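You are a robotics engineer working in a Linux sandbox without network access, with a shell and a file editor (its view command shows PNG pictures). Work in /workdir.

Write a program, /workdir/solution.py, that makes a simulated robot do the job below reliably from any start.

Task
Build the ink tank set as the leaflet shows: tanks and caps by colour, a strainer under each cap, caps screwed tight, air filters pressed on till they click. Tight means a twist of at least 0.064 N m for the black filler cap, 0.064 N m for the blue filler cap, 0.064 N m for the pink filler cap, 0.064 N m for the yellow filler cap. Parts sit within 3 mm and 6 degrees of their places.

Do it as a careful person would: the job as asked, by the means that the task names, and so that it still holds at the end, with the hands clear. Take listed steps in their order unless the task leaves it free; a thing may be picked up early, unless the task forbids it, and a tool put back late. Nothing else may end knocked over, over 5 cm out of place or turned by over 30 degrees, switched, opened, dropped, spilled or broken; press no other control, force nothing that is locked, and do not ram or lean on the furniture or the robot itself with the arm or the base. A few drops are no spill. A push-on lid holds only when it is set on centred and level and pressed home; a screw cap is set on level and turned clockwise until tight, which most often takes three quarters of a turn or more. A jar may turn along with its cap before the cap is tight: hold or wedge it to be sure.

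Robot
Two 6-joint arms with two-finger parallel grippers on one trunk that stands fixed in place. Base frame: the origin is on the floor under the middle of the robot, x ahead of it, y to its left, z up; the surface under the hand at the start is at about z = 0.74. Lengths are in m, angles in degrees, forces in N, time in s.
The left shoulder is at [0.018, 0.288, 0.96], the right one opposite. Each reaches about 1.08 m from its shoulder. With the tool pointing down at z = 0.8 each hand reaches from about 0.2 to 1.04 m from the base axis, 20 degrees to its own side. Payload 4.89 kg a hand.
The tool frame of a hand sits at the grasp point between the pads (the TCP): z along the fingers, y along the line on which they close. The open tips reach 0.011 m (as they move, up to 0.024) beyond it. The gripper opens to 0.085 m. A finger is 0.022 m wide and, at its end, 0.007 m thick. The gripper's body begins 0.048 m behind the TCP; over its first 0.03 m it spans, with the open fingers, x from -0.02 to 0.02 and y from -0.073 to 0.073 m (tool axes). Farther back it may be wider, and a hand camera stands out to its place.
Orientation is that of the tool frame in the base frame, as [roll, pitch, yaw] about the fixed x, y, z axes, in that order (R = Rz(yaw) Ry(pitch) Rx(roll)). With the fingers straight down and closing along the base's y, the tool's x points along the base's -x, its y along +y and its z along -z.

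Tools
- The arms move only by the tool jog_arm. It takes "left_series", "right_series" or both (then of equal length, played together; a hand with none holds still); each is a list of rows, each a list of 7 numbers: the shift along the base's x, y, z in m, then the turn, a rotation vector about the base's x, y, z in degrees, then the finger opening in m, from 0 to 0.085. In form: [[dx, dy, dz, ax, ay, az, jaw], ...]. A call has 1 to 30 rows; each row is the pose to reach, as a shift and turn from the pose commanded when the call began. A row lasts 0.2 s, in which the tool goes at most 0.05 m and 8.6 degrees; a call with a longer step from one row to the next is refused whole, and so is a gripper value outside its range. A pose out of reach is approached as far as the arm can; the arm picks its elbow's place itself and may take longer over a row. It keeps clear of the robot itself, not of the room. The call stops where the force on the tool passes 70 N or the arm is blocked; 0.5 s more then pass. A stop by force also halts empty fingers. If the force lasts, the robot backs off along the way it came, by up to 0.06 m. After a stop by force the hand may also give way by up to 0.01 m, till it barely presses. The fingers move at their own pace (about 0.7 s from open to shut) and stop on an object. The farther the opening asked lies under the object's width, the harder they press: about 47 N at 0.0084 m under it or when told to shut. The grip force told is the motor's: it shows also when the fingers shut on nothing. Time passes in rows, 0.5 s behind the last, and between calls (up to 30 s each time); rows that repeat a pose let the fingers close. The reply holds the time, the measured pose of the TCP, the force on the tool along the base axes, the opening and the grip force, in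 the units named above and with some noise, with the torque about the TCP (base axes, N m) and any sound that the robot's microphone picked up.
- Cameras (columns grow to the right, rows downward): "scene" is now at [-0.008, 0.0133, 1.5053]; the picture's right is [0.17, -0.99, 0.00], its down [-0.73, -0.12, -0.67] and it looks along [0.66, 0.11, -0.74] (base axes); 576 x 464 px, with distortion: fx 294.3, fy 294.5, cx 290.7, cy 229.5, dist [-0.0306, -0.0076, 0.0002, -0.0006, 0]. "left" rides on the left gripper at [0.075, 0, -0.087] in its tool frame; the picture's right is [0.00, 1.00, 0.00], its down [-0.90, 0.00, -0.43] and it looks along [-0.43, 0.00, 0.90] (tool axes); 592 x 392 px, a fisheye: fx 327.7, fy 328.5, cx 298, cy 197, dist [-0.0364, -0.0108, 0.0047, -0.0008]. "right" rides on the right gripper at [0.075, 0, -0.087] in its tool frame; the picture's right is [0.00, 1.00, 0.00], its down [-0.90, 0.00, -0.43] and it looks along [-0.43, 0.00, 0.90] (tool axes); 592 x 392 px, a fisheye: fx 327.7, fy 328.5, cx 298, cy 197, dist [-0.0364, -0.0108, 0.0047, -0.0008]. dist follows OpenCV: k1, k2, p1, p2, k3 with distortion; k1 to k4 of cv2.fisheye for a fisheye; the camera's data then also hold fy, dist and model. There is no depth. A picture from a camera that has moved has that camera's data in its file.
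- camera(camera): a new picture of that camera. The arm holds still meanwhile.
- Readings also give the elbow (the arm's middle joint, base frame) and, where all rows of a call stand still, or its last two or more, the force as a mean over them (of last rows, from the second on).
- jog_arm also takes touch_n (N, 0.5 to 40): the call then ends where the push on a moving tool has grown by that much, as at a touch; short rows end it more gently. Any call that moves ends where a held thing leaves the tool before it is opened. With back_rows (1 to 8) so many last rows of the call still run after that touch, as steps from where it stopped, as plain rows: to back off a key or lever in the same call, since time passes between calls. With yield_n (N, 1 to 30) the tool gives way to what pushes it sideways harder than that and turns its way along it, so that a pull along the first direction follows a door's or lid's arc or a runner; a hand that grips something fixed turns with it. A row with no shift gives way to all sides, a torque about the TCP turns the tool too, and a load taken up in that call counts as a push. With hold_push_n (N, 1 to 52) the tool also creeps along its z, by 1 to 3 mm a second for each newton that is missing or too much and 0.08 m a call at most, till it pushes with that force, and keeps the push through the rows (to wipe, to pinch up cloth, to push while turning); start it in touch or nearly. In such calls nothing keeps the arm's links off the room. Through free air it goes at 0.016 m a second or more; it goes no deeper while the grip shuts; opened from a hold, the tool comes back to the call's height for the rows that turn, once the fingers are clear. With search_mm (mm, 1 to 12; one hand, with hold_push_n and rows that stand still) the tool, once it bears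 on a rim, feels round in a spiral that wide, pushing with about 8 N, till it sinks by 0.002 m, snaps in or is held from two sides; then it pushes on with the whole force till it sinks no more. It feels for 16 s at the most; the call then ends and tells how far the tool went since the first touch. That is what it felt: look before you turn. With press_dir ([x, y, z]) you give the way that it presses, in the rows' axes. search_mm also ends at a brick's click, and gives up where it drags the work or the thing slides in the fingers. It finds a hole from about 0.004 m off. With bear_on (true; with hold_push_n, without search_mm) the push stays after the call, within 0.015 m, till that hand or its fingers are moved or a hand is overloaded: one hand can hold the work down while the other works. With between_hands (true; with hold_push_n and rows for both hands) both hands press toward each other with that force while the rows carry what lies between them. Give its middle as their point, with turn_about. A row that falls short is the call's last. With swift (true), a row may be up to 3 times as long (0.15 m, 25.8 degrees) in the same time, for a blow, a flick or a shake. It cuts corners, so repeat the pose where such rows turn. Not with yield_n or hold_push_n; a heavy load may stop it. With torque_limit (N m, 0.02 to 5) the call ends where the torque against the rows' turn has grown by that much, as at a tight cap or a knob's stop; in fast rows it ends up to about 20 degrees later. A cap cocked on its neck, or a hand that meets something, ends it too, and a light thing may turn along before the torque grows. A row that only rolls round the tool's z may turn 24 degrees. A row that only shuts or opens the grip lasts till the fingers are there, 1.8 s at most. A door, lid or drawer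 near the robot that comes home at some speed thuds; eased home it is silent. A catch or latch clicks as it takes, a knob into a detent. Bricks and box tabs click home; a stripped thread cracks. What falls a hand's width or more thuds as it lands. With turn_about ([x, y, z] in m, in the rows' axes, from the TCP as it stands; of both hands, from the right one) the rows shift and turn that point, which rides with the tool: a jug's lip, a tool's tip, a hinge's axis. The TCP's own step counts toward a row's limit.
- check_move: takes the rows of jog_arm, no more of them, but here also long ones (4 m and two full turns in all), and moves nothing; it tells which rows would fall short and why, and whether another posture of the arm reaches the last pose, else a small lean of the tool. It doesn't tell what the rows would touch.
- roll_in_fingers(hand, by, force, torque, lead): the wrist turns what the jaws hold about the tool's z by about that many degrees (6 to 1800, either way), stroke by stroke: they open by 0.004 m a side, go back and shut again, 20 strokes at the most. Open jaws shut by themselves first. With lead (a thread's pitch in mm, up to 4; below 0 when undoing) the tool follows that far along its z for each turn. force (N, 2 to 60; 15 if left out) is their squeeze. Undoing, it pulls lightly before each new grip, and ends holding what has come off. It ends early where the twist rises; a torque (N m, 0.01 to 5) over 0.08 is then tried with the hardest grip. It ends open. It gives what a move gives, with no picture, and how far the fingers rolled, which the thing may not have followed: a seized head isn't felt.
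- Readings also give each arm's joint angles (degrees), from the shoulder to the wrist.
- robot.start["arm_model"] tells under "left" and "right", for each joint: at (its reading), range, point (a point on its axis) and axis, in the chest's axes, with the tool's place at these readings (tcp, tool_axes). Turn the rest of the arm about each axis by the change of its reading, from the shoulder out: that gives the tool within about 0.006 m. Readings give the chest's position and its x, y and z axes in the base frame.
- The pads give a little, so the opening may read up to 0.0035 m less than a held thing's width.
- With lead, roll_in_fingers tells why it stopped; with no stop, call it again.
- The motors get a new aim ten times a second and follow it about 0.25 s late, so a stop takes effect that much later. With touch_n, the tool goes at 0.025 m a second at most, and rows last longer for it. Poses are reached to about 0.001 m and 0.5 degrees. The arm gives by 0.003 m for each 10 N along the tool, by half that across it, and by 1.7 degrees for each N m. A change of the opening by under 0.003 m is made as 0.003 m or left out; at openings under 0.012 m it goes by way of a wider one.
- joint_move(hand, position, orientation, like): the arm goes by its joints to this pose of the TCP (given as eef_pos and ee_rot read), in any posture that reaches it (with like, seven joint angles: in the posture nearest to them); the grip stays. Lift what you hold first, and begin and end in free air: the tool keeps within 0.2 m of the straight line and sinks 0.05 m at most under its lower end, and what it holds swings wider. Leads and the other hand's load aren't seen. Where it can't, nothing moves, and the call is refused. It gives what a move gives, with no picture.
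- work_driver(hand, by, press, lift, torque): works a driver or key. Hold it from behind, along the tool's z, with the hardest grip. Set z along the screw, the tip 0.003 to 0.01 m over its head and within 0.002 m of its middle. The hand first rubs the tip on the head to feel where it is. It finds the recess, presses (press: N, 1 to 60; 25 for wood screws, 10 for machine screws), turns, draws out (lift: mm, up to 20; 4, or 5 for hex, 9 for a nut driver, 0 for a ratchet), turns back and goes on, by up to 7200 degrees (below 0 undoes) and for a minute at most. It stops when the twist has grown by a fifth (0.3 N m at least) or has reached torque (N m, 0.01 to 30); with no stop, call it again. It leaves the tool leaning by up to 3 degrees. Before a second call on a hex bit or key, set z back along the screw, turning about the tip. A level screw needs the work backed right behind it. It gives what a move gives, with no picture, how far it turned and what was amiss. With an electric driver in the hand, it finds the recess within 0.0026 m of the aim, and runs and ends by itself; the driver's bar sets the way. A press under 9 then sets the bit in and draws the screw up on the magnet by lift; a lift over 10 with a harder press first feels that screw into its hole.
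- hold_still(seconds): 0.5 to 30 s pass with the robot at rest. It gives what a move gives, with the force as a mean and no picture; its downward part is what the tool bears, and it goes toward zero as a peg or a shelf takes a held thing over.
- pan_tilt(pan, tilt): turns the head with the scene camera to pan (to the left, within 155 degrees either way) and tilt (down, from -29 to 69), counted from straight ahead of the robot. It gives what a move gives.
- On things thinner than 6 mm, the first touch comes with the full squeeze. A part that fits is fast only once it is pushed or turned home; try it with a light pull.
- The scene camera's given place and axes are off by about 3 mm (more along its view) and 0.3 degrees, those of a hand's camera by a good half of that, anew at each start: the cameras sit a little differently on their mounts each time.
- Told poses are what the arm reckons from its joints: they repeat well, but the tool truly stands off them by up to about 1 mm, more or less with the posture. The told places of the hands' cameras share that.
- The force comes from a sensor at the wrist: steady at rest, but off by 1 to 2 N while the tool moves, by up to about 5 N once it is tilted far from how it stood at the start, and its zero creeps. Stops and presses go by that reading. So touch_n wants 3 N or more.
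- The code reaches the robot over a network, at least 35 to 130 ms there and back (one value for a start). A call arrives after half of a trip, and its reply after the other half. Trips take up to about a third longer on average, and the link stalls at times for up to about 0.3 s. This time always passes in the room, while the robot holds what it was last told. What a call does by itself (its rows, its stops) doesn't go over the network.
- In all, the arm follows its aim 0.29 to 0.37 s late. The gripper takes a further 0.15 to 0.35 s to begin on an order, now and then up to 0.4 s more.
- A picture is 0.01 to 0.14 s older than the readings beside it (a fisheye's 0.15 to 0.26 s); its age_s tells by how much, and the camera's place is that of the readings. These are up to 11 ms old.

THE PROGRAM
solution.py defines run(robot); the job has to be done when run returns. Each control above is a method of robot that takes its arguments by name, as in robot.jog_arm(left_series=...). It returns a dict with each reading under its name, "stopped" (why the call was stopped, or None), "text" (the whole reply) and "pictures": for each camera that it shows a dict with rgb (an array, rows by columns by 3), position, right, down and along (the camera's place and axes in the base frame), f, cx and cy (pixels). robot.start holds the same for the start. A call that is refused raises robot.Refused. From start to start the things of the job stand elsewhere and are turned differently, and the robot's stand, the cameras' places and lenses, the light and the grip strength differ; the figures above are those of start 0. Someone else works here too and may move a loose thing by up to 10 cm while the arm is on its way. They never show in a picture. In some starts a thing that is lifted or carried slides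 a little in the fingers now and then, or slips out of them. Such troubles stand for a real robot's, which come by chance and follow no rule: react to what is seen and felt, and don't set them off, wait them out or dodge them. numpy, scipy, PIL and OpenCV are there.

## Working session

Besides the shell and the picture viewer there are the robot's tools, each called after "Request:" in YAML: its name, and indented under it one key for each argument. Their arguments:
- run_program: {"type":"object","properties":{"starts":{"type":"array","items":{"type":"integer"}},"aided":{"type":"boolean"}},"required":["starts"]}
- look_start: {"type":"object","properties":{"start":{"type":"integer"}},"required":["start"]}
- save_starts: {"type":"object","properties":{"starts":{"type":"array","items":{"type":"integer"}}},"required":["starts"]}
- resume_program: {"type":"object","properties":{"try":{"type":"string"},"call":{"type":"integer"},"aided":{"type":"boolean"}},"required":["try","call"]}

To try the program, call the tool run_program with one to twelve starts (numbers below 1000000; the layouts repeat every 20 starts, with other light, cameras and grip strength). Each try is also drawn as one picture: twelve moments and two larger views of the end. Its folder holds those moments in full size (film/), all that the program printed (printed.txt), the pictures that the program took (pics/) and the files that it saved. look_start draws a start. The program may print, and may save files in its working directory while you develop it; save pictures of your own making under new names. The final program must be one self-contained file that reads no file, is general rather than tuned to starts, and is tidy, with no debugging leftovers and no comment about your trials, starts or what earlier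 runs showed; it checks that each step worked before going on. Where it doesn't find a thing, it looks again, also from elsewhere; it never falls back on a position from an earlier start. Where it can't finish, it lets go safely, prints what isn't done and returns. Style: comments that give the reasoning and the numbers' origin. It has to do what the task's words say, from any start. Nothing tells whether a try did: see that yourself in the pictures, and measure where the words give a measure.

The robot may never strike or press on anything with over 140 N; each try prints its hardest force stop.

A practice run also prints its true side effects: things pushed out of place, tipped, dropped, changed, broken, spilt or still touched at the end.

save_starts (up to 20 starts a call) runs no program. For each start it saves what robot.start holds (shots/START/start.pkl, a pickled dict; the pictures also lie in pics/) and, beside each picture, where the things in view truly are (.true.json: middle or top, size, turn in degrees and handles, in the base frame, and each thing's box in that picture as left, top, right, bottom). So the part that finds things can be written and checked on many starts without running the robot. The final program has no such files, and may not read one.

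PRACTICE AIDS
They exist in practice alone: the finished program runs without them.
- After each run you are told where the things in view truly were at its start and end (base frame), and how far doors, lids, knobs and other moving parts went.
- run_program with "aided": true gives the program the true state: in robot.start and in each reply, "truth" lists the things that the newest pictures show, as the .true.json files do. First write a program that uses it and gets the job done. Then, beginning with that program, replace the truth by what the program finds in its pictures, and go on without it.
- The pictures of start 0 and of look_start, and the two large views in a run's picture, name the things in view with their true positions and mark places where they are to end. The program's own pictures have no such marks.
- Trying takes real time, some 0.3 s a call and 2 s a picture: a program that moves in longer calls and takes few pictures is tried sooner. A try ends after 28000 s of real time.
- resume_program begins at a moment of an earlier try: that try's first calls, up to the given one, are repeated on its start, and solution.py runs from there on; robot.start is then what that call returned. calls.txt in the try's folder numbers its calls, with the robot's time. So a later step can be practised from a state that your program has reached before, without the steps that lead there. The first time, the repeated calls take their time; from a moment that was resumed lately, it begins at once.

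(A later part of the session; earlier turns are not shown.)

Request:
run_program:
  starts: [65,66,67,79,80,82,90,91,92,93,94,95]

```text
start 65: the program ran to its end; ended at 1209 s after 599 calls; force stops 0; side effects: none; picture: runs/029_start65/film.png
truly, at the start (base frame, m): tank holder middle [0.804, 0.121, 0.754], turned -65.0 degrees; black ink tank middle [0.646, 0.43, 0.786], turned 163.0 degrees; ink strainer middle [0.879, -0.068, 0.752], turned -101.0 degrees; blue ink tank middle [0.6, 0.21, 0.786], turned -14.0 degrees; ink strainer middle [0.76, -0.241, 0.752], turned 30.0 degrees; pink ink tank middle [0.742, 0.499, 0.786], turned 77.0 degrees; ink strainer middle [0.82, -0.16, 0.753], turned -93.0 degrees; yellow ink tank middle [0.646, 0.344, 0.786], turned 74.0 degrees; ink strainer middle [0.897, -0.303, 0.752], turned -121.0 degrees; tank cover plate middle [0.874, 0.388, 0.754], turned -65.0 degrees; black filler cap middle [0.746, -0.187, 0.752], turned -54.0 degrees; air filter middle [0.664, -0.064, 0.75], turned 28.0 degrees; blue filler cap middle [0.636, -0.349, 0.752], turned 80.0 degrees; air filter middle [0.691, -0.131, 0.75], turned -62.0 degrees; pink filler cap middle [0.607, 0.077, 0.752], turned -147.0 degrees; air filter middle [0.763, -0.131, 0.75], turned -94.0 degrees
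truly, at the end (base frame, m): tank holder middle [0.805, 0.121, 0.754], turned -65.0 degrees; black ink tank middle [0.781, 0.195, 0.794], turned -66.0 degrees; blue ink tank middle [0.803, 0.148, 0.794], turned -65.0 degrees; pink ink tank middle [0.823, 0.101, 0.794], turned -66.0 degrees; yellow ink tank middle [0.846, 0.053, 0.794], turned -65.0 degrees; tank cover plate middle [0.813, 0.123, 0.82], turned -65.0 degrees; black filler cap middle [0.771, 0.19, 0.838], turned 0.0 degrees; air filter middle [0.797, 0.202, 0.834], turned 83.0 degrees; blue filler cap middle [0.793, 0.143, 0.838], turned 136.0 degrees; air filter middle [0.819, 0.155, 0.834], turned -7.0 degrees; pink filler cap middle [0.813, 0.096, 0.838], turned -108.0 degrees; air filter middle [0.84, 0.108, 0.834], turned -39.0 degrees; yellow filler cap middle [0.836, 0.049, 0.838], turned -162.0 degrees; air filter middle [0.862, 0.061, 0.834], turned 159.0 degrees
Again, since the yellow tank slipped out of the fingers
END real 2654 cpu 113 calls 598

start 66: the program ran to its end; ended at 1135 s after 563 calls; force stops 0; side effects: none; picture: runs/029_start66/film.png
truly, at the start (base frame, m): tank holder middle [0.646, 0.095, 0.754], turned -23.0 degrees; black ink tank middle [0.539, 0.46, 0.786], turned 61.0 degrees; ink strainer middle [0.828, -0.078, 0.752], turned -109.0 degrees; blue ink tank middle [0.579, 0.362, 0.786], turned -115.0 degrees; ink strainer middle [0.733, -0.133, 0.752], turned -164.0 degrees; pink ink tank middle [0.668, 0.619, 0.786], turned -38.0 degrees; ink strainer middle [0.7, -0.331, 0.752], turned -121.0 degrees; yellow ink tank middle [0.576, 0.282, 0.786], turned -136.0 degrees; ink strainer middle [0.918, -0.289, 0.752], turned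 25.0 degrees; tank cover plate middle [0.815, 0.371, 0.754], turned -100.0 degrees; black filler cap middle [0.593, -0.144, 0.752], turned 168.0 degrees; air filter middle [0.683, -0.076, 0.75], turned 160.0 degrees; blue filler cap middle [0.532, -0.191, 0.752], turned -56.0 degrees; air filter middle [0.771, -0.06, 0.75], turned 57.0 degrees; pink filler cap middle [0.516, -0.054, 0.752], turned 131.0 degrees; air filter middle [0.69, -0.157, 0.75], turned -74.0 degrees
truly, at the end (base frame, m): tank holder middle [0.645, 0.095, 0.754], turned -23.0 degrees; black ink tank middle [0.577, 0.134, 0.794], turned -23.0 degrees; blue ink tank middle [0.625, 0.113, 0.794], turned -23.0 degrees; pink ink tank middle [0.672, 0.093, 0.794], turned -23.0 degrees; yellow ink tank middle [0.72, 0.072, 0.794], turned -24.0 degrees; tank cover plate middle [0.649, 0.103, 0.82], turned -23.0 degrees; black filler cap middle [0.572, 0.124, 0.838], turned -83.0 degrees; air filter middle [0.584, 0.151, 0.834], turned -103.0 degrees; blue filler cap middle [0.62, 0.103, 0.838], turned 56.0 degrees; air filter middle [0.68, 0.11, 0.834], turned 153.0 degrees; pink filler cap middle [0.668, 0.083, 0.838], turned -136.0 degrees; air filter middle [0.632, 0.13, 0.834], turned 23.0 degrees; yellow filler cap middle [0.716, 0.062, 0.838], turned 61.0 degrees; air filter middle [0.728, 0.089, 0.834], turned 146.0 degrees
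Again, since the air filter isn't where it was
END real 2619 cpu 106 calls 562

start 67: the program ran to its end; ended at 930 s after 493 calls; force stops 0; side effects: none; picture: runs/029_start67/film.png
truly, at the start (base frame, m): tank holder middle [0.685, 0.165, 0.754], turned 1.0 degrees; black ink tank middle [0.56, 0.513, 0.786], turned -12.0 degrees; ink strainer middle [0.679, 0.019, 0.752], turned -72.0 degrees; blue ink tank middle [0.542, 0.32, 0.786], turned 72.0 degrees; ink strainer middle [0.779, -0.006, 0.753], turned -105.0 degrees; pink ink tank middle [0.549, 0.602, 0.786], turned 87.0 degrees; ink strainer middle [0.659, -0.148, 0.752], turned -156.0 degrees; yellow ink tank middle [0.688, 0.325, 0.786], turned 126.0 degrees; ink strainer middle [0.796, -0.177, 0.752], turned 153.0 degrees; tank cover plate middle [0.728, 0.519, 0.754], turned -118.0 degrees; black filler cap middle [0.511, 0.06, 0.752], turned 8.0 degrees; air filter middle [0.559, 0.007, 0.75], turned -12.0 degrees; blue filler cap middle [0.493, -0.177, 0.752], turned 167.0 degrees; air filter middle [0.531, -0.029, 0.75], turned 171.0 degrees; pink filler cap middle [0.559, 0.078, 0.752], turned 91.0 degrees; air filter middle [0.492, -0.067, 0.75], turned 176.0 degrees
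truly, at the end (base frame, m): tank holder middle [0.686, 0.165, 0.754], turned 1.0 degrees; black ink tank middle [0.607, 0.172, 0.794], turned 0.0 degrees; blue ink tank middle [0.66, 0.174, 0.794], turned 1.0 degrees; pink ink tank middle [0.712, 0.174, 0.794], turned 1.0 degrees; yellow ink tank middle [0.763, 0.175, 0.794], turned 1.0 degrees; tank cover plate middle [0.686, 0.174, 0.82], turned 1.0 degrees; black filler cap middle [0.608, 0.161, 0.838], turned -52.0 degrees; air filter middle [0.712, 0.192, 0.834], turned -72.0 degrees; blue filler cap middle [0.66, 0.163, 0.838], turned 122.0 degrees; air filter middle [0.607, 0.19, 0.834], turned 127.0 degrees; pink filler cap middle [0.712, 0.163, 0.838], turned -13.0 degrees; air filter middle [0.659, 0.192, 0.834], turned 117.0 degrees; yellow filler cap middle [0.764, 0.164, 0.838], turned 134.0 degrees; air filter middle [0.763, 0.193, 0.834], turned 73.0 degrees; cover rest middle [0.728, 0.519, 0.746], turned -118.0 degrees
END real 2243 cpu 98 calls 492

start 79: the program ran to its end; ended at 912 s after 469 calls; force stops 0; side effects: none; picture: runs/029_start79/film.png
truly, at the start (base frame, m): tank holder middle [0.664, 0.254, 0.754], turned -98.0 degrees; black ink tank middle [0.514, 0.444, 0.786], turned -131.0 degrees; ink strainer middle [0.605, 0.086, 0.752], turned 50.0 degrees; blue ink tank middle [0.538, 0.233, 0.786], turned 5.0 degrees; ink strainer middle [0.684, 0.002, 0.752], turned -92.0 degrees; pink ink tank middle [0.579, 0.601, 0.786], turned 44.0 degrees; ink strainer middle [0.696, -0.109, 0.752], turned 38.0 degrees; yellow ink tank middle [0.497, 0.343, 0.786], turned -36.0 degrees; ink strainer middle [0.636, -0.193, 0.752], turned 129.0 degrees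; tank cover plate middle [0.733, 0.501, 0.754], turned -95.0 degrees; black filler cap middle [0.473, -0.09, 0.752], turned -87.0 degrees; air filter middle [0.661, 0.111, 0.75], turned -44.0 degrees; blue filler cap middle [0.485, -0.24, 0.752], turned -167.0 degrees; air filter middle [0.512, 0.052, 0.75], turned 139.0 degrees; pink filler cap middle [0.471, 0.118, 0.752], turned -20.0 degrees; air filter middle [0.516, -0.123, 0.75], turned -8.0 degrees
truly, at the end (base frame, m): tank holder middle [0.664, 0.254, 0.754], turned -98.0 degrees; black ink tank middle [0.684, 0.329, 0.794], turned -98.0 degrees; blue ink tank middle [0.676, 0.278, 0.794], turned -98.0 degrees; pink ink tank middle [0.669, 0.227, 0.794], turned -98.0 degrees; yellow ink tank middle [0.661, 0.176, 0.794], turned -99.0 degrees; tank cover plate middle [0.672, 0.252, 0.82], turned -99.0 degrees; black filler cap middle [0.673, 0.331, 0.838], turned -51.0 degrees; air filter middle [0.694, 0.275, 0.834], turned -142.0 degrees; blue filler cap middle [0.665, 0.28, 0.838], turned -129.0 degrees; air filter middle [0.702, 0.327, 0.834], turned 161.0 degrees; pink filler cap middle [0.658, 0.228, 0.838], turned -7.0 degrees; air filter middle [0.687, 0.224, 0.834], turned 28.0 degrees; yellow filler cap middle [0.65, 0.177, 0.838], turned -35.0 degrees; air filter middle [0.679, 0.173, 0.834], turned 26.0 degrees; cover rest middle [0.733, 0.501, 0.746], turned -95.0 degrees
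END real 2278 cpu 104 calls 468

start 80: the program ran to its end; ended at 976 s after 480 calls; force stops 0; side effects: none; picture: runs/029_start80/film.png
truly, at the start (base frame, m): tank holder middle [0.678, 0.155, 0.754], turned -84.0 degrees; black ink tank middle [0.629, 0.548, 0.786], turned 97.0 degrees; ink strainer middle [0.781, -0.077, 0.752], turned 9.0 degrees; blue ink tank middle [0.606, 0.433, 0.786], turned 88.0 degrees; ink strainer middle [0.73, -0.121, 0.752], turned 31.0 degrees; pink ink tank middle [0.796, 0.602, 0.786], turned 67.0 degrees; ink strainer middle [0.692, -0.189, 0.752], turned 135.0 degrees; yellow ink tank middle [0.694, 0.378, 0.786], turned 11.0 degrees; ink strainer middle [0.646, -0.17, 0.752], turned -168.0 degrees; tank cover plate middle [0.814, 0.43, 0.754], turned -97.0 degrees; black filler cap middle [0.658, 0.008, 0.752], turned 28.0 degrees; air filter middle [0.787, 0.069, 0.75], turned -91.0 degrees; blue filler cap middle [0.601, -0.275, 0.752], turned -45.0 degrees; air filter middle [0.809, 0.008, 0.75], turned 83.0 degrees; pink filler cap middle [0.562, 0.015, 0.752], turned -165.0 degrees; air filter middle [0.653, -0.07, 0.75], turned 175.0 degrees
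truly, at the end (base frame, m): tank holder middle [0.678, 0.155, 0.754], turned -84.0 degrees; black ink tank middle [0.679, 0.234, 0.794], turned -84.0 degrees; blue ink tank middle [0.684, 0.182, 0.794], turned -84.0 degrees; pink ink tank middle [0.69, 0.13, 0.794], turned -84.0 degrees; yellow ink tank middle [0.695, 0.079, 0.794], turned -84.0 degrees; tank cover plate middle [0.687, 0.156, 0.82], turned -84.0 degrees; black filler cap middle [0.668, 0.233, 0.838], turned 109.0 degrees; air filter middle [0.713, 0.081, 0.834], turned -69.0 degrees; blue filler cap middle [0.673, 0.181, 0.838], turned 6.0 degrees; air filter middle [0.702, 0.184, 0.834], turned 104.0 degrees; pink filler cap middle [0.679, 0.129, 0.838], turned -130.0 degrees; air filter middle [0.697, 0.236, 0.834], turned -149.0 degrees; yellow filler cap middle [0.684, 0.078, 0.838], turned -20.0 degrees; air filter middle [0.708, 0.132, 0.834], turned 34.0 degrees
Again, since the air filter isn't where it was
END real 2418 cpu 100 calls 479

start 82: the program ran to its end; ended at 976 s after 500 calls; force stops 0; side effects: none; picture: runs/029_start82/film.png
truly, at the start (base frame, m): tank holder middle [0.607, 0.163, 0.754], turned -172.0 degrees; black ink tank middle [0.547, 0.522, 0.786], turned 175.0 degrees; ink strainer middle [0.776, 0.005, 0.752], turned 127.0 degrees; blue ink tank middle [0.47, 0.37, 0.786], turned 5.0 degrees; ink strainer middle [0.764, -0.088, 0.752], turned -145.0 degrees; pink ink tank middle [0.444, 0.701, 0.786], turned -75.0 degrees; ink strainer middle [0.735, -0.144, 0.752], turned -158.0 degrees; yellow ink tank middle [0.553, 0.422, 0.786], turned 41.0 degrees; ink strainer middle [0.617, -0.34, 0.752], turned -164.0 degrees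; tank cover plate middle [0.721, 0.404, 0.754], turned -112.0 degrees; black filler cap middle [0.574, -0.036, 0.752], turned -82.0 degrees; air filter middle [0.707, 0.04, 0.75], turned 19.0 degrees; blue filler cap middle [0.419, -0.201, 0.752], turned 159.0 degrees; air filter middle [0.612, -0.13, 0.75], turned -85.0 degrees; pink filler cap middle [0.481, -0.108, 0.752], turned -173.0 degrees; air filter middle [0.621, -0.174, 0.75], turned -99.0 degrees
truly, at the end (base frame, m): tank holder middle [0.607, 0.162, 0.754], turned -173.0 degrees; black ink tank middle [0.686, 0.163, 0.794], turned -173.0 degrees; blue ink tank middle [0.635, 0.157, 0.794], turned -173.0 degrees; pink ink tank middle [0.583, 0.15, 0.794], turned -173.0 degrees; yellow ink tank middle [0.531, 0.143, 0.794], turned -173.0 degrees; tank cover plate middle [0.608, 0.153, 0.82], turned -173.0 degrees; black filler cap middle [0.684, 0.174, 0.838], turned -134.0 degrees; air filter middle [0.688, 0.145, 0.834], turned -49.0 degrees; blue filler cap middle [0.633, 0.167, 0.838], turned 122.0 degrees; air filter middle [0.637, 0.139, 0.834], turned -138.0 degrees; pink filler cap middle [0.582, 0.161, 0.838], turned 149.0 degrees; air filter middle [0.585, 0.132, 0.834], turned -151.0 degrees; yellow filler cap middle [0.53, 0.154, 0.838], turned -81.0 degrees; air filter middle [0.533, 0.125, 0.834], turned 33.0 degrees
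Again, since the strainer isn't where it was
END real 2365 cpu 97 calls 499

start 90: the program ran to its end; ended at 958 s after 493 calls; force stops 0; side effects: none; picture: runs/029_start90/film.png
truly, at the start (base frame, m): tank holder middle [0.608, 0.255, 0.754], turned 11.0 degrees; black ink tank middle [0.647, 0.668, 0.786], turned -118.0 degrees; ink strainer middle [0.799, 0.334, 0.752], turned -75.0 degrees; blue ink tank middle [0.605, 0.478, 0.786], turned -70.0 degrees; ink strainer middle [0.74, 0.058, 0.753], turned -95.0 degrees; pink ink tank middle [0.763, 0.709, 0.786], turned 146.0 degrees; ink strainer middle [0.865, 0.077, 0.752], turned 66.0 degrees; yellow ink tank middle [0.685, 0.576, 0.786], turned -83.0 degrees; ink strainer middle [0.73, -0.046, 0.753], turned -95.0 degrees; tank cover plate middle [0.821, 0.543, 0.754], turned -104.0 degrees; black filler cap middle [0.556, 0.07, 0.752], turned 55.0 degrees; air filter middle [0.635, 0.159, 0.75], turned 131.0 degrees; blue filler cap middle [0.613, 0.05, 0.752], turned 178.0 degrees; air filter middle [0.675, 0.107, 0.75], turned 110.0 degrees; pink filler cap middle [0.519, 0.155, 0.752], turned 59.0 degrees; air filter middle [0.654, -0.059, 0.75], turned -76.0 degrees
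truly, at the end (base frame, m): tank holder middle [0.608, 0.255, 0.754], turned 11.0 degrees; black ink tank middle [0.53, 0.249, 0.794], turned 11.0 degrees; blue ink tank middle [0.581, 0.259, 0.794], turned 11.0 degrees; pink ink tank middle [0.632, 0.269, 0.794], turned 11.0 degrees; yellow ink tank middle [0.683, 0.278, 0.794], turned 10.0 degrees; tank cover plate middle [0.606, 0.264, 0.82], turned 11.0 degrees; black filler cap middle [0.532, 0.238, 0.838], turned 6.0 degrees; air filter middle [0.527, 0.267, 0.834], turned 82.0 degrees; blue filler cap middle [0.584, 0.248, 0.838], turned 117.0 degrees; air filter middle [0.578, 0.276, 0.834], turned 45.0 degrees; pink filler cap middle [0.634, 0.258, 0.838], turned 45.0 degrees; air filter middle [0.628, 0.287, 0.834], turned -125.0 degrees; yellow filler cap middle [0.685, 0.268, 0.838], turned -20.0 degrees; air filter middle [0.68, 0.296, 0.834], turned 83.0 degrees
Again, since the black tank slipped out of the fingers
Again, since the yellow cap isn't where it was
END real 2357 cpu 108 calls 492

start 91: the program ran to its end; ended at 942 s after 492 calls; force stops 0; side effects: none; picture: runs/029_start91/film.png
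truly, at the start (base frame, m): tank holder middle [0.698, 0.264, 0.754], turned 162.0 degrees; black ink tank middle [0.598, 0.667, 0.786], turned 169.0 degrees; ink strainer middle [0.664, 0.051, 0.752], turned 54.0 degrees; blue ink tank middle [0.469, 0.294, 0.786], turned 53.0 degrees; ink strainer middle [0.53, 0.094, 0.752], turned 99.0 degrees; pink ink tank middle [0.702, 0.689, 0.786], turned -14.0 degrees; ink strainer middle [0.771, -0.066, 0.753], turned -80.0 degrees; yellow ink tank middle [0.571, 0.462, 0.786], turned -152.0 degrees; ink strainer middle [0.765, -0.227, 0.752], turned 20.0 degrees; tank cover plate middle [0.728, 0.498, 0.754], turned -96.0 degrees; black filler cap middle [0.536, -0.015, 0.752], turned -131.0 degrees; air filter middle [0.504, 0.164, 0.75], turned -27.0 degrees; blue filler cap middle [0.466, -0.027, 0.752], turned 2.0 degrees; air filter middle [0.635, 0.093, 0.75], turned 4.0 degrees; pink filler cap middle [0.58, 0.134, 0.752], turned 25.0 degrees; air filter middle [0.629, -0.045, 0.75], turned -160.0 degrees
truly, at the end (base frame, m): tank holder middle [0.697, 0.264, 0.754], turned 162.0 degrees; black ink tank middle [0.768, 0.23, 0.794], turned 162.0 degrees; blue ink tank middle [0.718, 0.247, 0.794], turned 162.0 degrees; pink ink tank middle [0.669, 0.263, 0.794], turned 161.0 degrees; yellow ink tank middle [0.62, 0.279, 0.794], turned 162.0 degrees; tank cover plate middle [0.693, 0.254, 0.82], turned 162.0 degrees; black filler cap middle [0.771, 0.241, 0.838], turned -31.0 degrees; air filter middle [0.762, 0.213, 0.834], turned 61.0 degrees; blue filler cap middle [0.722, 0.257, 0.838], turned 105.0 degrees; air filter middle [0.713, 0.23, 0.834], turned 91.0 degrees; pink filler cap middle [0.673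, 0.273, 0.838], turned 112.0 degrees; air filter middle [0.663, 0.246, 0.834], turned -58.0 degrees; yellow filler cap middle [0.624, 0.29, 0.838], turned 44.0 degrees; air filter middle [0.615, 0.262, 0.834], turned 114.0 degrees; cover rest middle [0.728, 0.498, 0.746], turned -96.0 degrees
END real 2339 cpu 99 calls 491

start 92: the program ran to its end; ended at 1010 s after 504 calls; force stops 0; side effects: none; picture: runs/029_start92/film.png
truly, at the start (base frame, m): tank holder middle [0.626, 0.129, 0.754], turned -89.0 degrees; black ink tank middle [0.514, 0.525, 0.786], turned -104.0 degrees; ink strainer middle [0.83, 0.022, 0.752], turned 105.0 degrees; blue ink tank middle [0.669, 0.298, 0.786], turned -24.0 degrees; ink strainer middle [0.943, -0.072, 0.752], turned 41.0 degrees; pink ink tank middle [0.603, 0.552, 0.786], turned -40.0 degrees; ink strainer middle [0.9, -0.138, 0.752], turned -92.0 degrees; yellow ink tank middle [0.599, 0.442, 0.786], turned -142.0 degrees; ink strainer middle [0.643, -0.228, 0.752], turned -27.0 degrees; tank cover plate middle [0.804, 0.46, 0.754], turned -100.0 degrees; black filler cap middle [0.509, -0.077, 0.752], turned -98.0 degrees; air filter middle [0.809, 0.07, 0.75], turned 147.0 degrees; blue filler cap middle [0.676, -0.144, 0.752], turned -131.0 degrees; air filter middle [0.556, -0.01, 0.75], turned -5.0 degrees; pink filler cap middle [0.531, 0.045, 0.752], turned 87.0 degrees; air filter middle [0.721, -0.043, 0.75], turned 44.0 degrees
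truly, at the end (base frame, m): tank holder middle [0.626, 0.129, 0.754], turned -89.0 degrees; black ink tank middle [0.633, 0.208, 0.794], turned -89.0 degrees; blue ink tank middle [0.635, 0.155, 0.794], turned -89.0 degrees; pink ink tank middle [0.636, 0.103, 0.794], turned -89.0 degrees; yellow ink tank middle [0.636, 0.051, 0.794], turned -89.0 degrees; tank cover plate middle [0.635, 0.129, 0.82], turned -89.0 degrees; black filler cap middle [0.622, 0.208, 0.838], turned -68.0 degrees; air filter middle [0.654, 0.103, 0.834], turned 163.0 degrees; blue filler cap middle [0.624, 0.155, 0.838], turned -100.0 degrees; air filter middle [0.651, 0.208, 0.834], turned 11.0 degrees; pink filler cap middle [0.625, 0.103, 0.838], turned 121.0 degrees; air filter middle [0.653, 0.155, 0.834], turned 76.0 degrees; yellow filler cap middle [0.625, 0.051, 0.838], turned -109.0 degrees; air filter middle [0.654, 0.051, 0.834], turned 179.0 degrees
END real 2471 cpu 99 calls 503

start 93: the program ran to its end; ended at 971 s after 483 calls; force stops 0; side effects: none; picture: runs/029_start93/film.png
truly, at the start (base frame, m): tank holder middle [0.668, 0.211, 0.754], turned 64.0 degrees; black ink tank middle [0.485, 0.43, 0.786], turned -44.0 degrees; ink strainer middle [0.704, 0.054, 0.752], turned 154.0 degrees; blue ink tank middle [0.455, 0.31, 0.786], turned 141.0 degrees; ink strainer middle [0.776, 0.0, 0.752], turned -118.0 degrees; pink ink tank middle [0.601, 0.543, 0.786], turned -35.0 degrees; ink strainer middle [0.815, -0.146, 0.752], turned 47.0 degrees; yellow ink tank middle [0.571, 0.388, 0.786], turned 23.0 degrees; ink strainer middle [0.747, -0.134, 0.752], turned -103.0 degrees; tank cover plate middle [0.71, 0.53, 0.754],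 turned -90.0 degrees; black filler cap middle [0.539, 0.067, 0.752], turned -114.0 degrees; air filter middle [0.61, 0.055, 0.75], turned 170.0 degrees; blue filler cap middle [0.448, -0.185, 0.752], turned 115.0 degrees; air filter middle [0.627, -0.106, 0.75], turned -146.0 degrees; pink filler cap middle [0.474, 0.138, 0.752], turned 145.0 degrees; air filter middle [0.568, -0.101, 0.75], turned -89.0 degrees
truly, at the end (base frame, m): tank holder middle [0.669, 0.211, 0.754], turned 64.0 degrees; black ink tank middle [0.626, 0.144, 0.794], turned 64.0 degrees; blue ink tank middle [0.649, 0.191, 0.794], turned 64.0 degrees; pink ink tank middle [0.672, 0.238, 0.794], turned 63.0 degrees; yellow ink tank middle [0.695, 0.284, 0.794], turned 64.0 degrees; tank cover plate middle [0.66, 0.214, 0.82], turned 64.0 degrees; black filler cap middle [0.636, 0.139, 0.838], turned -104.0 degrees; air filter middle [0.61, 0.152, 0.834], turned -156.0 degrees; blue filler cap middle [0.659, 0.187, 0.838], turned 139.0 degrees; air filter middle [0.656, 0.246, 0.834], turned -142.0 degrees; pink filler cap middle [0.682, 0.233, 0.838], turned 132.0 degrees; air filter middle [0.633, 0.199, 0.834], turned -85.0 degrees; yellow filler cap middle [0.705, 0.279, 0.838], turned -93.0 degrees; air filter middle [0.679, 0.292, 0.834], turned -39.0 degrees; cover rest middle [0.71, 0.53, 0.746], turned -90.0 degrees
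Again, since the yellow cap isn't where it was
END real 2403 cpu 101 calls 482

start 94: the program ran to its end; ended at 1027 s after 511 calls; force stops 0; side effects: none; picture: runs/029_start94/film.png
truly, at the start (base frame, m): tank holder middle [0.728, 0.233, 0.754], turned 148.0 degrees; black ink tank middle [0.591, 0.48, 0.786], turned 174.0 degrees; ink strainer middle [0.881, 0.126, 0.752], turned -13.0 degrees; blue ink tank middle [0.614, 0.398, 0.786], turned -88.0 degrees; ink strainer middle [0.771, 0.009, 0.752], turned -58.0 degrees; pink ink tank middle [0.64, 0.641, 0.786], turned -154.0 degrees; ink strainer middle [0.944, -0.124, 0.752], turned -11.0 degrees; yellow ink tank middle [0.708, 0.463, 0.786], turned 158.0 degrees; ink strainer middle [0.958, -0.184, 0.752], turned 134.0 degrees; tank cover plate middle [0.826, 0.526, 0.754], turned -69.0 degrees; black filler cap middle [0.636, 0.104, 0.752], turned 33.0 degrees; air filter middle [0.699, 0.057, 0.75], turned 15.0 degrees; blue filler cap middle [0.704, -0.09, 0.752], turned -46.0 degrees; air filter middle [0.706, 0.0, 0.75], turned -132.0 degrees; pink filler cap middle [0.66, -0.014, 0.752], turned 73.0 degrees; air filter middle [0.922, -0.037, 0.75], turned -172.0 degrees
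truly, at the end (base frame, m): tank holder middle [0.729, 0.233, 0.754], turned 148.0 degrees; black ink tank middle [0.79, 0.183, 0.794], turned 148.0 degrees; blue ink tank middle [0.746, 0.211, 0.794], turned 147.0 degrees; pink ink tank middle [0.702, 0.239, 0.794], turned 148.0 degrees; yellow ink tank middle [0.658, 0.267, 0.794], turned 148.0 degrees; tank cover plate middle [0.724, 0.225, 0.82], turned 148.0 degrees; black filler cap middle [0.796, 0.192, 0.838], turned 106.0 degrees; air filter middle [0.78, 0.168, 0.834], turned 87.0 degrees; blue filler cap middle [0.752, 0.22, 0.838], turned 48.0 degrees; air filter middle [0.736, 0.196, 0.834], turned -44.0 degrees; pink filler cap middle [0.708, 0.248, 0.838], turned 161.0 degrees; air filter middle [0.649, 0.252, 0.834], turned -84.0 degrees; yellow filler cap middle [0.664, 0.276, 0.838], turned 30.0 degrees; air filter middle [0.693, 0.224, 0.834], turned 15.0 degrees
END real 2442 cpu 105 calls 510

start 95: the program ran to its end; ended at 1003 s after 510 calls; force stops 0; side effects: none; picture: runs/029_start95/film.png
truly, at the start (base frame, m): tank holder middle [0.723, 0.192, 0.754], turned -169.0 degrees; black ink tank middle [0.514, 0.438, 0.786], turned -24.0 degrees; ink strainer middle [0.783, 0.021, 0.752], turned -108.0 degrees; blue ink tank middle [0.629, 0.326, 0.786], turned 99.0 degrees; ink strainer middle [0.846, -0.085, 0.752], turned -22.0 degrees; pink ink tank middle [0.735, 0.533, 0.786], turned 121.0 degrees; ink strainer middle [0.873, -0.13, 0.752], turned -7.0 degrees; yellow ink tank middle [0.592, 0.415, 0.786], turned -100.0 degrees; ink strainer middle [0.719, -0.096, 0.752], turned -71.0 degrees; tank cover plate middle [0.853, 0.455, 0.754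], turned -80.0 degrees; black filler cap middle [0.568, -0.183, 0.752], turned -165.0 degrees; air filter middle [0.7, -0.045, 0.75], turned 45.0 degrees; blue filler cap middle [0.646, -0.257, 0.752], turned 45.0 degrees; air filter middle [0.668, -0.103, 0.75], turned 19.0 degrees; pink filler cap middle [0.52, 0.079, 0.752], turned 142.0 degrees; air filter middle [0.666, -0.171, 0.75], turned -29.0 degrees
truly, at the end (base frame, m): tank holder middle [0.723, 0.192, 0.754], turned -169.0 degrees; black ink tank middle [0.802, 0.198, 0.794], turned -169.0 degrees; blue ink tank middle [0.751, 0.188, 0.794], turned -169.0 degrees; pink ink tank middle [0.699, 0.178, 0.794], turned -169.0 degrees; yellow ink tank middle [0.648, 0.168, 0.794], turned -169.0 degrees; tank cover plate middle [0.725, 0.183, 0.82], turned -169.0 degrees; black filler cap middle [0.8, 0.209, 0.838], turned 168.0 degrees; air filter middle [0.805, 0.18, 0.834], turned -5.0 degrees; blue filler cap middle [0.749, 0.199, 0.838], turned 11.0 degrees; air filter middle [0.754, 0.17, 0.834], turned -30.0 degrees; pink filler cap middle [0.697, 0.189, 0.838], turned 92.0 degrees; air filter middle [0.703, 0.161, 0.834], turned -65.0 degrees; yellow filler cap middle [0.646, 0.179, 0.838], turned 7.0 degrees; air filter middle [0.652, 0.151, 0.834], turned -51.0 degrees
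Again, since the strainer isn't where it was
END real 2335 cpu 104 calls 509
```

```bash
cd /workdir && ls src && cat src/*.py > solution.py && python3 -m py_compile solution.py && wc solution.py && sed -n 1,400p solution.py
```

```text
10_geometry.py
20_shapes.py
30_parts.py
40_views.py
50_search.py
55_bench.py
60_hand.py
70_plans.py
80_handling.py
90_job.py
 2013 12534 98380 solution.py
"""Builds the ink tank set: tanks, cover plate, strainers, caps and air filters, in that order.

The hand cameras picture the table, and each thing is found by its colours and located by fitting
its outline. A part is looked at again from close by, taken from above, measured in the fingers
and lowered into its place by feel. Each step is checked by sight or touch. What has been moved,
has slipped out or has fallen over is found anew, stood up if need be, and fitted again.
"""
import functools
import itertools
from collections import namedtuple

import cv2
import numpy as np
from scipy import ndimage, sparse
from scipy.sparse.csgraph import dijkstra
from scipy.spatial import Delaunay
from scipy.spatial.transform import Rotation

MM = 0.001
TABLE = 0.74          # height of the table top, from the task's description
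UP = np.array([0.0, 0.0, 1.0])


# ---------------------------------------------------------------- poses (4 x 4 matrices)

def shift(x=0.0, y=0.0, z=0.0):
    pose = np.eye(4)
    pose[:3, 3] = x, y, z
    return pose


def turn(x=0.0, y=0.0, z=0.0):
    """The turn by a rotation vector in degrees."""
    pose = np.eye(4)
    pose[:3, :3] = cv2.Rodrigues(np.radians([float(x), float(y), float(z)]))[0]
    return pose


def inv(pose):
    out = np.eye(4)
    out[:3, :3] = pose[:3, :3].T
    out[:3, 3] = -pose[:3, :3].T @ pose[:3, 3]
    return out


def carry(pose, points):
    return np.asarray(points, float) @ pose[:3, :3].T + pose[:3, 3]


def nudged(pose, step):
    """The pose after a shift (mm) and a turn (degrees) along its own axes."""
    return pose @ shift(*(np.asarray(step[:3]) * MM)) @ turn(*step[3:6])


def standing(xy, yaw=0.0, z=TABLE):
    return shift(xy[0], xy[1], z) @ turn(z=yaw)


def yaw_of(pose):
    return np.degrees(np.arctan2(pose[1, 0], pose[0, 0]))


def lean_of(pose):
    return np.degrees(np.arccos(np.clip(pose[2, 2], -1, 1)))


def turn_between(a, b):
    """The rotation vector (degrees, base axes) that takes pose a to pose b."""
    return Rotation.from_matrix(b[:3, :3] @ a[:3, :3].T).as_rotvec(degrees=True)


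def wrap(angle):
    return (angle + 180.0) % 360.0 - 180.0


def norm(v):
    return np.linalg.norm(v, axis=-1)


def unit(v):
    return v / np.maximum(norm(v), 1e-12)[..., None]


# ---------------------------------------------------------------- shapes
# A part is a list of boxes, cylinders and flat marks, given in mm in the part's own frame.
# Each can tell where a ray enters it and which outline it shows to an eye. An outline is a
# set of points, each with its tangent and a direction that points out of the shape.

def line_points(a, b, outward):
    count = int(np.clip(norm(b - a) / (1.6 * MM), 3, 60))
    along = (np.arange(count)[:, None] + 0.5) / count
    return a + (b - a) * along, np.tile(unit(b - a), (count, 1)), np.tile(outward, (count, 1))


def circle_points(centre, radius):
    angle = np.linspace(0, 2 * np.pi, int(np.clip(radius / MM * 5, 20, 56)), endpoint=False)
    radial = np.stack([np.cos(angle), np.sin(angle), 0 * angle], 1)
    return centre + radius * radial, np.cross(UP, radial), radial


def joined(pieces):
    return [np.concatenate([p[k] for p in pieces] + [np.zeros((0, 3))]) for k in range(3)]


def slab_span(origin, rays, low, high):
    rays = np.where(np.abs(rays) < 1e-12, 1e-12, rays)
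    a, b = (low - origin) / rays, (high - origin) / rays
    return np.minimum(a, b), np.maximum(a, b)


def outside(excess):
    """The distance to a solid (below 0 inside it), from how far a point passes each of its bounds."""
    return norm(np.maximum(excess, 0)) + np.minimum(excess.max(-1), 0)


class Box:
    flat = False

    def __init__(self, x, y, z, colour):
        self.ends = np.sort(np.array([x, y, z], float), 1).T * MM
        self.colour = self.edge = colour
        self.corners = np.array(list(itertools.product(*self.ends.T)))

    def gap(self, points):
        return outside(np.abs(points - self.ends.mean(0)) - (self.ends[1] - self.ends[0]) / 2)

    def entry(self, eye, rays):
        near, far = slab_span(eye, rays, *self.ends)
        near, far = near.max(-1), far.min(-1)
        return np.where((near < far) & (near > 0), near, np.inf)

    def outline(self, eye):
        seen = [eye < self.ends[0], eye > self.ends[1]]
        pieces = []
        for (i, j), p, q in itertools.product(((0, 1), (0, 2), (1, 2)), (0, 1), (0, 1)):
            if seen[p][i] != seen[q][j]:        # between a face that is seen and one that isn't
                ends, outward = self.ends.copy(), np.zeros(3)
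                ends[:, i], ends[:, j] = self.ends[p, i], self.ends[q, j]
                outward[i], outward[j] = 2 * p - 1, 2 * q - 1
                pieces.append(line_points(*ends, outward))
        return joined(pieces)


class Cylinder:
    flat = False

    def __init__(self, radius, z, colour, at=(0, 0)):
        self.radius, self.z, self.at = radius * MM, np.array(z) * MM, np.array([*at, 0]) * MM
        self.colour = self.edge = colour
        self.corners = np.concatenate([circle_points(self.at + z * UP, self.radius)[0][::3]
                                       for z in self.z])

    def gap(self, points):
        return outside(np.stack([norm((points - self.at)[:, :2]) - self.radius,
                                 np.abs(points[:, 2] - self.z.mean()) - np.ptp(self.z) / 2], 1))

    def entry(self, eye, rays):
        start = (eye - self.at)[:2]
        a = np.maximum((rays[..., :2] ** 2).sum(-1), 1e-12)
        b = rays[..., :2] @ start
        square = b * b - a * (start @ start - self.radius ** 2)
        root = np.sqrt(np.maximum(square, 0))
        near, far = slab_span(eye[2], rays[..., 2], *self.z)
        near, far = np.maximum(near, (-b - root) / a), np.minimum(far, (-b + root) / a)
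        return np.where((square > 0) & (near < far) & (near > 0), near, np.inf)

    def outline(self, eye):
        pieces = []
        for z, side in zip(self.z, (-1, 1)):
            points, tangents, radial = circle_points(self.at + z * UP, self.radius)
            wall_seen = ((eye - points) * radial).sum(1) > 0
            keep = wall_seen != ((eye[2] - z) * side > 0)
            pieces.append((points[keep], tangents[keep], radial[keep] + side * UP))
        away = (eye - self.at)[:2]
        if norm(away) > self.radius * 1.05:
            for side in (-1, 1):
                angle = np.arctan2(away[1], away[0]) + side * np.arccos(self.radius / norm(away))
                radial = np.array([np.cos(angle), np.sin(angle), 0])
                foot = self.at + self.radius * radial
                pieces.append(line_points(foot + self.z[0] * UP, foot + self.z[1] * UP, radial))
        return joined(pieces)


class Mark:
    """A flat disc (size: its radius) or rectangle on a face: a label, a dot or a hole's mouth.
    `edge` names the colour by which its outline is found, which lies round it for a hole."""

    flat, corners = True, np.zeros((0, 3))

    def __init__(self, size, at, colour, edge=None, hole=False, facing=(0, 0, 0)):
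        self.frame = shift(*np.array(at) * MM) @ turn(*facing)
        self.size, self.colour, self.edge = np.array(size) * MM, colour, edge
        if np.isscalar(size):
            points, tangents, outward = circle_points(np.zeros(3), self.size)
        else:
            x, y = np.diag([*self.size / 2, 0])[:2]
            points, tangents, outward = joined([line_points(u - v, u + v, unit(u))
                                                for u, v in ((x, y), (-x, y), (y, x), (-y, x))])
        axes = self.frame[:3, :3].T
        self.rim = carry(self.frame, points), tangents @ axes, outward @ axes * (-1 if hole else 1)

    def entry(self, eye, rays):
        eye, rays = carry(inv(self.frame), eye), rays @ self.frame[:3, :3]
        distance = -eye[2] / np.minimum(rays[..., 2], -1e-9)
        spot = eye[:2] + rays[..., :2] * distance[..., None]
        inside = (np.abs(spot) < self.size / 2).all(-1) if self.size.ndim else norm(spot) < self.size
        return np.where(inside & (distance > 0), distance - 0.01 * MM, np.inf)

    def outline(self, eye):
        return self.rim if carry(inv(self.frame), eye)[2] > 0 else joined([])

    def gap(self, points):
        return np.full(len(points), np.inf)


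class Shifted:
    """A piece of a fitted part, as a piece of the whole set."""

    def __init__(self, piece, offset):
        self.piece, self.offset = piece, offset
        self.colour, self.edge, self.flat = piece.colour, piece.edge, piece.flat
        self.corners = piece.corners + offset

    def gap(self, points):
        return self.piece.gap(points - self.offset)

    def entry(self, eye, rays):
        return self.piece.entry(eye - self.offset, rays)

    def outline(self, eye):
        points, tangents, outward = self.piece.outline(eye - self.offset)
        return points + self.offset, tangents, outward


def first_hit(shape, eye, rays):
    """For each ray the distance to the shape (inf for a miss) and which piece it meets (-1)."""
    distances = np.stack([s.entry(eye, rays) for s in shape])
    nearest = distances.min(0)
    return nearest, np.where(np.isfinite(nearest), distances.argmin(0), -1)


def tip_reach(opening):
    """How far the finger tips stand beyond the TCP: 11 mm when open, 24 mm when shut, and in
    between on the arc of the fingers' 57 mm links."""
    return min(24.0, np.sqrt(57.0 ** 2 - (opening / MM / 2 - 5.0) ** 2) - 32.0) * MM


def gripper_shape(opening):
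    """Body, pads and links in the tool frame, 1.5 mm or more oversized in width."""
    half, tip = opening / MM / 2, tip_reach(opening) / MM
    inner = max(half - 12, min(half, 15))
    shape = [Box((-21.5, 21.5), (-75, 75), (-80, -48), "hand")]
    for side in (-1, 1):
        shape += [Box((-12.5, 12.5), (side * (half - 0.5), side * (half + 12)),
                      (tip - 40, tip + 1.5), "hand"),
                  Box((-16, 16), (side * (half + 3), side * (half + 26)), (-48, tip - 32), "hand"),
                  Box((-19, 19), (side * inner, side * min(half + 42, 75)), (-48, tip - 42), "hand")]
    return shape


def surface_points(boxes, spacing):
    clouds = []
    for box in boxes:
        axes = [np.linspace(low, high, int((high - low) / spacing) + 2) for low, high in box.ends.T]
        grid = np.stack(np.meshgrid(*axes), -1).reshape(-1, 3)
        clouds.append(grid[box.gap(grid) > -0.01 * MM])
    return np.concatenate(clouds)


@functools.lru_cache
def hand_points(opening):
    """Points all over the gripper, its camera and its flange, to test for room."""
    behind = [Box((20, 100), (-25, 25), (-125, -72), "hand"),
              Box((-40, 40), (-40, 40), (-190, -80), "hand")]
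    return np.concatenate([surface_points(gripper_shape(opening), 7 * MM),
                           surface_points(behind, 14 * MM)])


# ---------------------------------------------------------------- the parts
# Sizes are in mm, measured in close pictures. Each frame has its origin under the part's middle,
# z up, and -y toward the front of the finished set (the holder's label ledge).

INKS = ("black", "blue", "pink", "yellow")      # the leaflet's order, K C M Y
BAYS, PITCH = (-78, -26, 26, 78), 52            # x of the bays' middles, and their spacing
BAY_FLOOR, RIM = 8, 28                          # heights in the holder
SHOULDER, NECK_TOP, PIN_TOP = 70, 92, 83        # heights on a tank
NECK_Y, PIN_Y = -11, 18
PLATE_THICK = 5
COLLAR, STRAINER_TOP = 17, 25                   # a strainer hangs by its collar
CAP_TOP, FILTER_TOP = 24.6, 20
PLATE_TOP = BAY_FLOOR + SHOULDER + PLATE_THICK

# How each kind is handled, in mm.
#   grip, bite: the height on the part that the pads hold, and how far the tips go past it
#   widths:     what the jaws meet along the part's y and along its x
#   squeeze:    how far under the width the jaws are told to go (4 gives 18 N, 6.5 gives 27 N)
#   seat:       y and z of its place in the holder
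#   rest:       how far above that place the fingers leave it, to be screwed or pressed home
#   entry:      how far above `rest` it lands if it misses its hole
#   slack:      how far above `rest` it may stop and still be in its hole
#   play:       the step between tries at that hole, a little less than the hole's free width
#   aside:      the hand's shift (tool x, y) at which the camera sees the place past the part
Way = namedtuple("Way", "grip bite widths squeeze seat rest entry slack play aside")
WAYS = {
    "tank": Way(58, 12, (56, 36), 6, (0, BAY_FLOOR), 0, RIM - BAY_FLOOR, 8, 1.8, (-60, 0)),
    "plate": Way(2.5, 5.5, (55, 204), 6, (0, BAY_FLOOR + SHOULDER), 3, 19, 2.8, 1.4, (0, 70)),
    "strainer": Way(21.5, 3, (20.2, 20.2), 4.2, (NECK_Y, PLATE_TOP), 0, COLLAR, 7, 1.6, (-10, 0)),
    "cap": Way(17, 6, (28.8, 28.8), 6.5, (NECK_Y, 86), 6, 16.2, 5, 1.3, (-16, 0)),
    "filter": Way(13.5, 6, (17.2, 17.2), 7, (PIN_Y, 84), 1.3, 5.7, 2.8, 1.1, (-3, 0)),
}


class Part:
    """A thing on the table. `colour` is the one to look for first, `anchor` the middle of that
    colour, and `rests` the ways in which it can lie (the usual one first). `pose` is where it is,
    if that is known, `trace` where it last was, and `seat` its place in the holder's frame once
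    it is fitted. `misses` counts the failed grips at it."""

    def __init__(self, kind, name, shape, colour, anchor, rests, is_round=False):
        self.kind, self.name, self.shape, self.colour = kind, name, shape, colour
        self.anchor, self.rests, self.is_round = np.array(anchor) * MM, rests, is_round
        self.corners = np.concatenate([piece.corners for piece in shape])
        self.radius = norm(self.corners).max()
        self.way = WAYS.get(kind)
        self.pose = self.trace = self.seat = None
        self.misses = 0

    @property
    def upright(self):
        return lean_of(self.pose) < 20

    @property
    def heights(self):
        return carry(self.pose, self.corners)[:, 2]

    def hull(self):
        """Points all over the box that holds the part."""
        return surface_points([Box(*zip(self.corners.min(0) / MM, self.corners.max(0) / MM), None)],
                              10 * MM)

    def gaps(self, points):
        """Each point's distance from the part; a rough one if all are far off."""
        local = carry(inv(self.pose), points)
        rough = norm(local) - self.radius
        return rough if rough.min() > 0.08 else np.min([s.gap(local) for s in self.shape], 0)


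def lying(height, *rotation):
    return shift(z=height * MM) @ turn(*rotation)


def make_holder():
    shape = [Box((-104.5, 104.5), (-34.4, 34.4), (0, RIM), "black"),
             Box((-104.5, 104.5), (-52.4, -34), (0, 6), "black")]
    shape += [Mark((32.5, 15.7), (x, -43.5, 6), ink, "label") for x, ink in zip(BAYS, INKS)]
    return Part("holder", "holder", shape, "black", (0, 0, 20), [np.eye(4)])


def make_tank(ink):
    shape = [Box((-17.9, 17.9), (-27.9, 27.9), (3, SHOULDER), "white"),
             Box((-15, 15), (-25, 25), (0, 3), None),
             Cylinder(11, (SHOULDER, NECK_TOP), ink, at=(0, NECK_Y)),
             Cylinder(4.8, (SHOULDER, 76), None, at=(0, PIN_Y)),
             Cylinder(2.3, (76, PIN_TOP), None, at=(0, PIN_Y)),
             Mark(7.8, (0, NECK_Y, NECK_TOP), None, None if ink == "black" else ink, hole=True),
             Mark((30, 45), (0, -27.9, 45.5), None, facing=(90, 0, 0)),
             Mark((35.8, 10), (0, 27.9, 61), ink, facing=(-90, 0, 0))]
    shape += [Mark((10, 53.8), (side * 17.9, 1, 61), ink, facing=(0, side * 90, 0))
              for side in (-1, 1)]
    rests = [np.eye(4), lying(18, 0, 90, 0), lying(18, 0, -90, 0),
             lying(28, 90, 0, 0), lying(28, -90, 0, 0)]
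    return Part("tank", ink + " tank", shape, ink, (0, NECK_Y, 84), rests)


def socket(part, tank):
    """What this part first has to pass on its tank: the air pin, the neck or the strainer's head."""
    if part.kind == "filter":
        return [Mark(2.3, (0, PIN_Y, PIN_TOP), "white", "label")]
    if part.kind == "strainer":
        return [tank.shape[2], tank.shape[5]]
    head, _, mouth = make_strainer().shape
    return [Shifted(piece, np.array([0, NECK_Y, NECK_TOP - COLLAR]) * MM) for piece in (head, mouth)]


def make_plate():
    shape = [Box((-102, 102), (-27.5, 27.5), (0, PLATE_THICK), "grey")]
    for x, (y, radius) in itertools.product(BAYS, ((NECK_Y, 12), (PIN_Y, 5.8))):
        shape.append(Mark(radius, (x, y, PLATE_THICK), "hole", "grey", hole=True))
    return Part("plate", "cover plate", shape, "grey", (0, 0, 2.5), [lying(12), np.eye(4)])


def make_strainer():
    shape = [Cylinder(10.2, (COLLAR, STRAINER_TOP), "green"), Cylinder(6.4, (0, COLLAR), "mesh"),
             Mark(6.5, (0, 0, STRAINER_TOP), None, "green", hole=True)]
    rests = [np.eye(4), lying(STRAINER_TOP, 180, 0, 0), lying(6.3, 0, 78, 0)]
    return Part("strainer", "strainer", shape, "green", (0, 0, 22), rests, True)


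def make_cap(ink):
```

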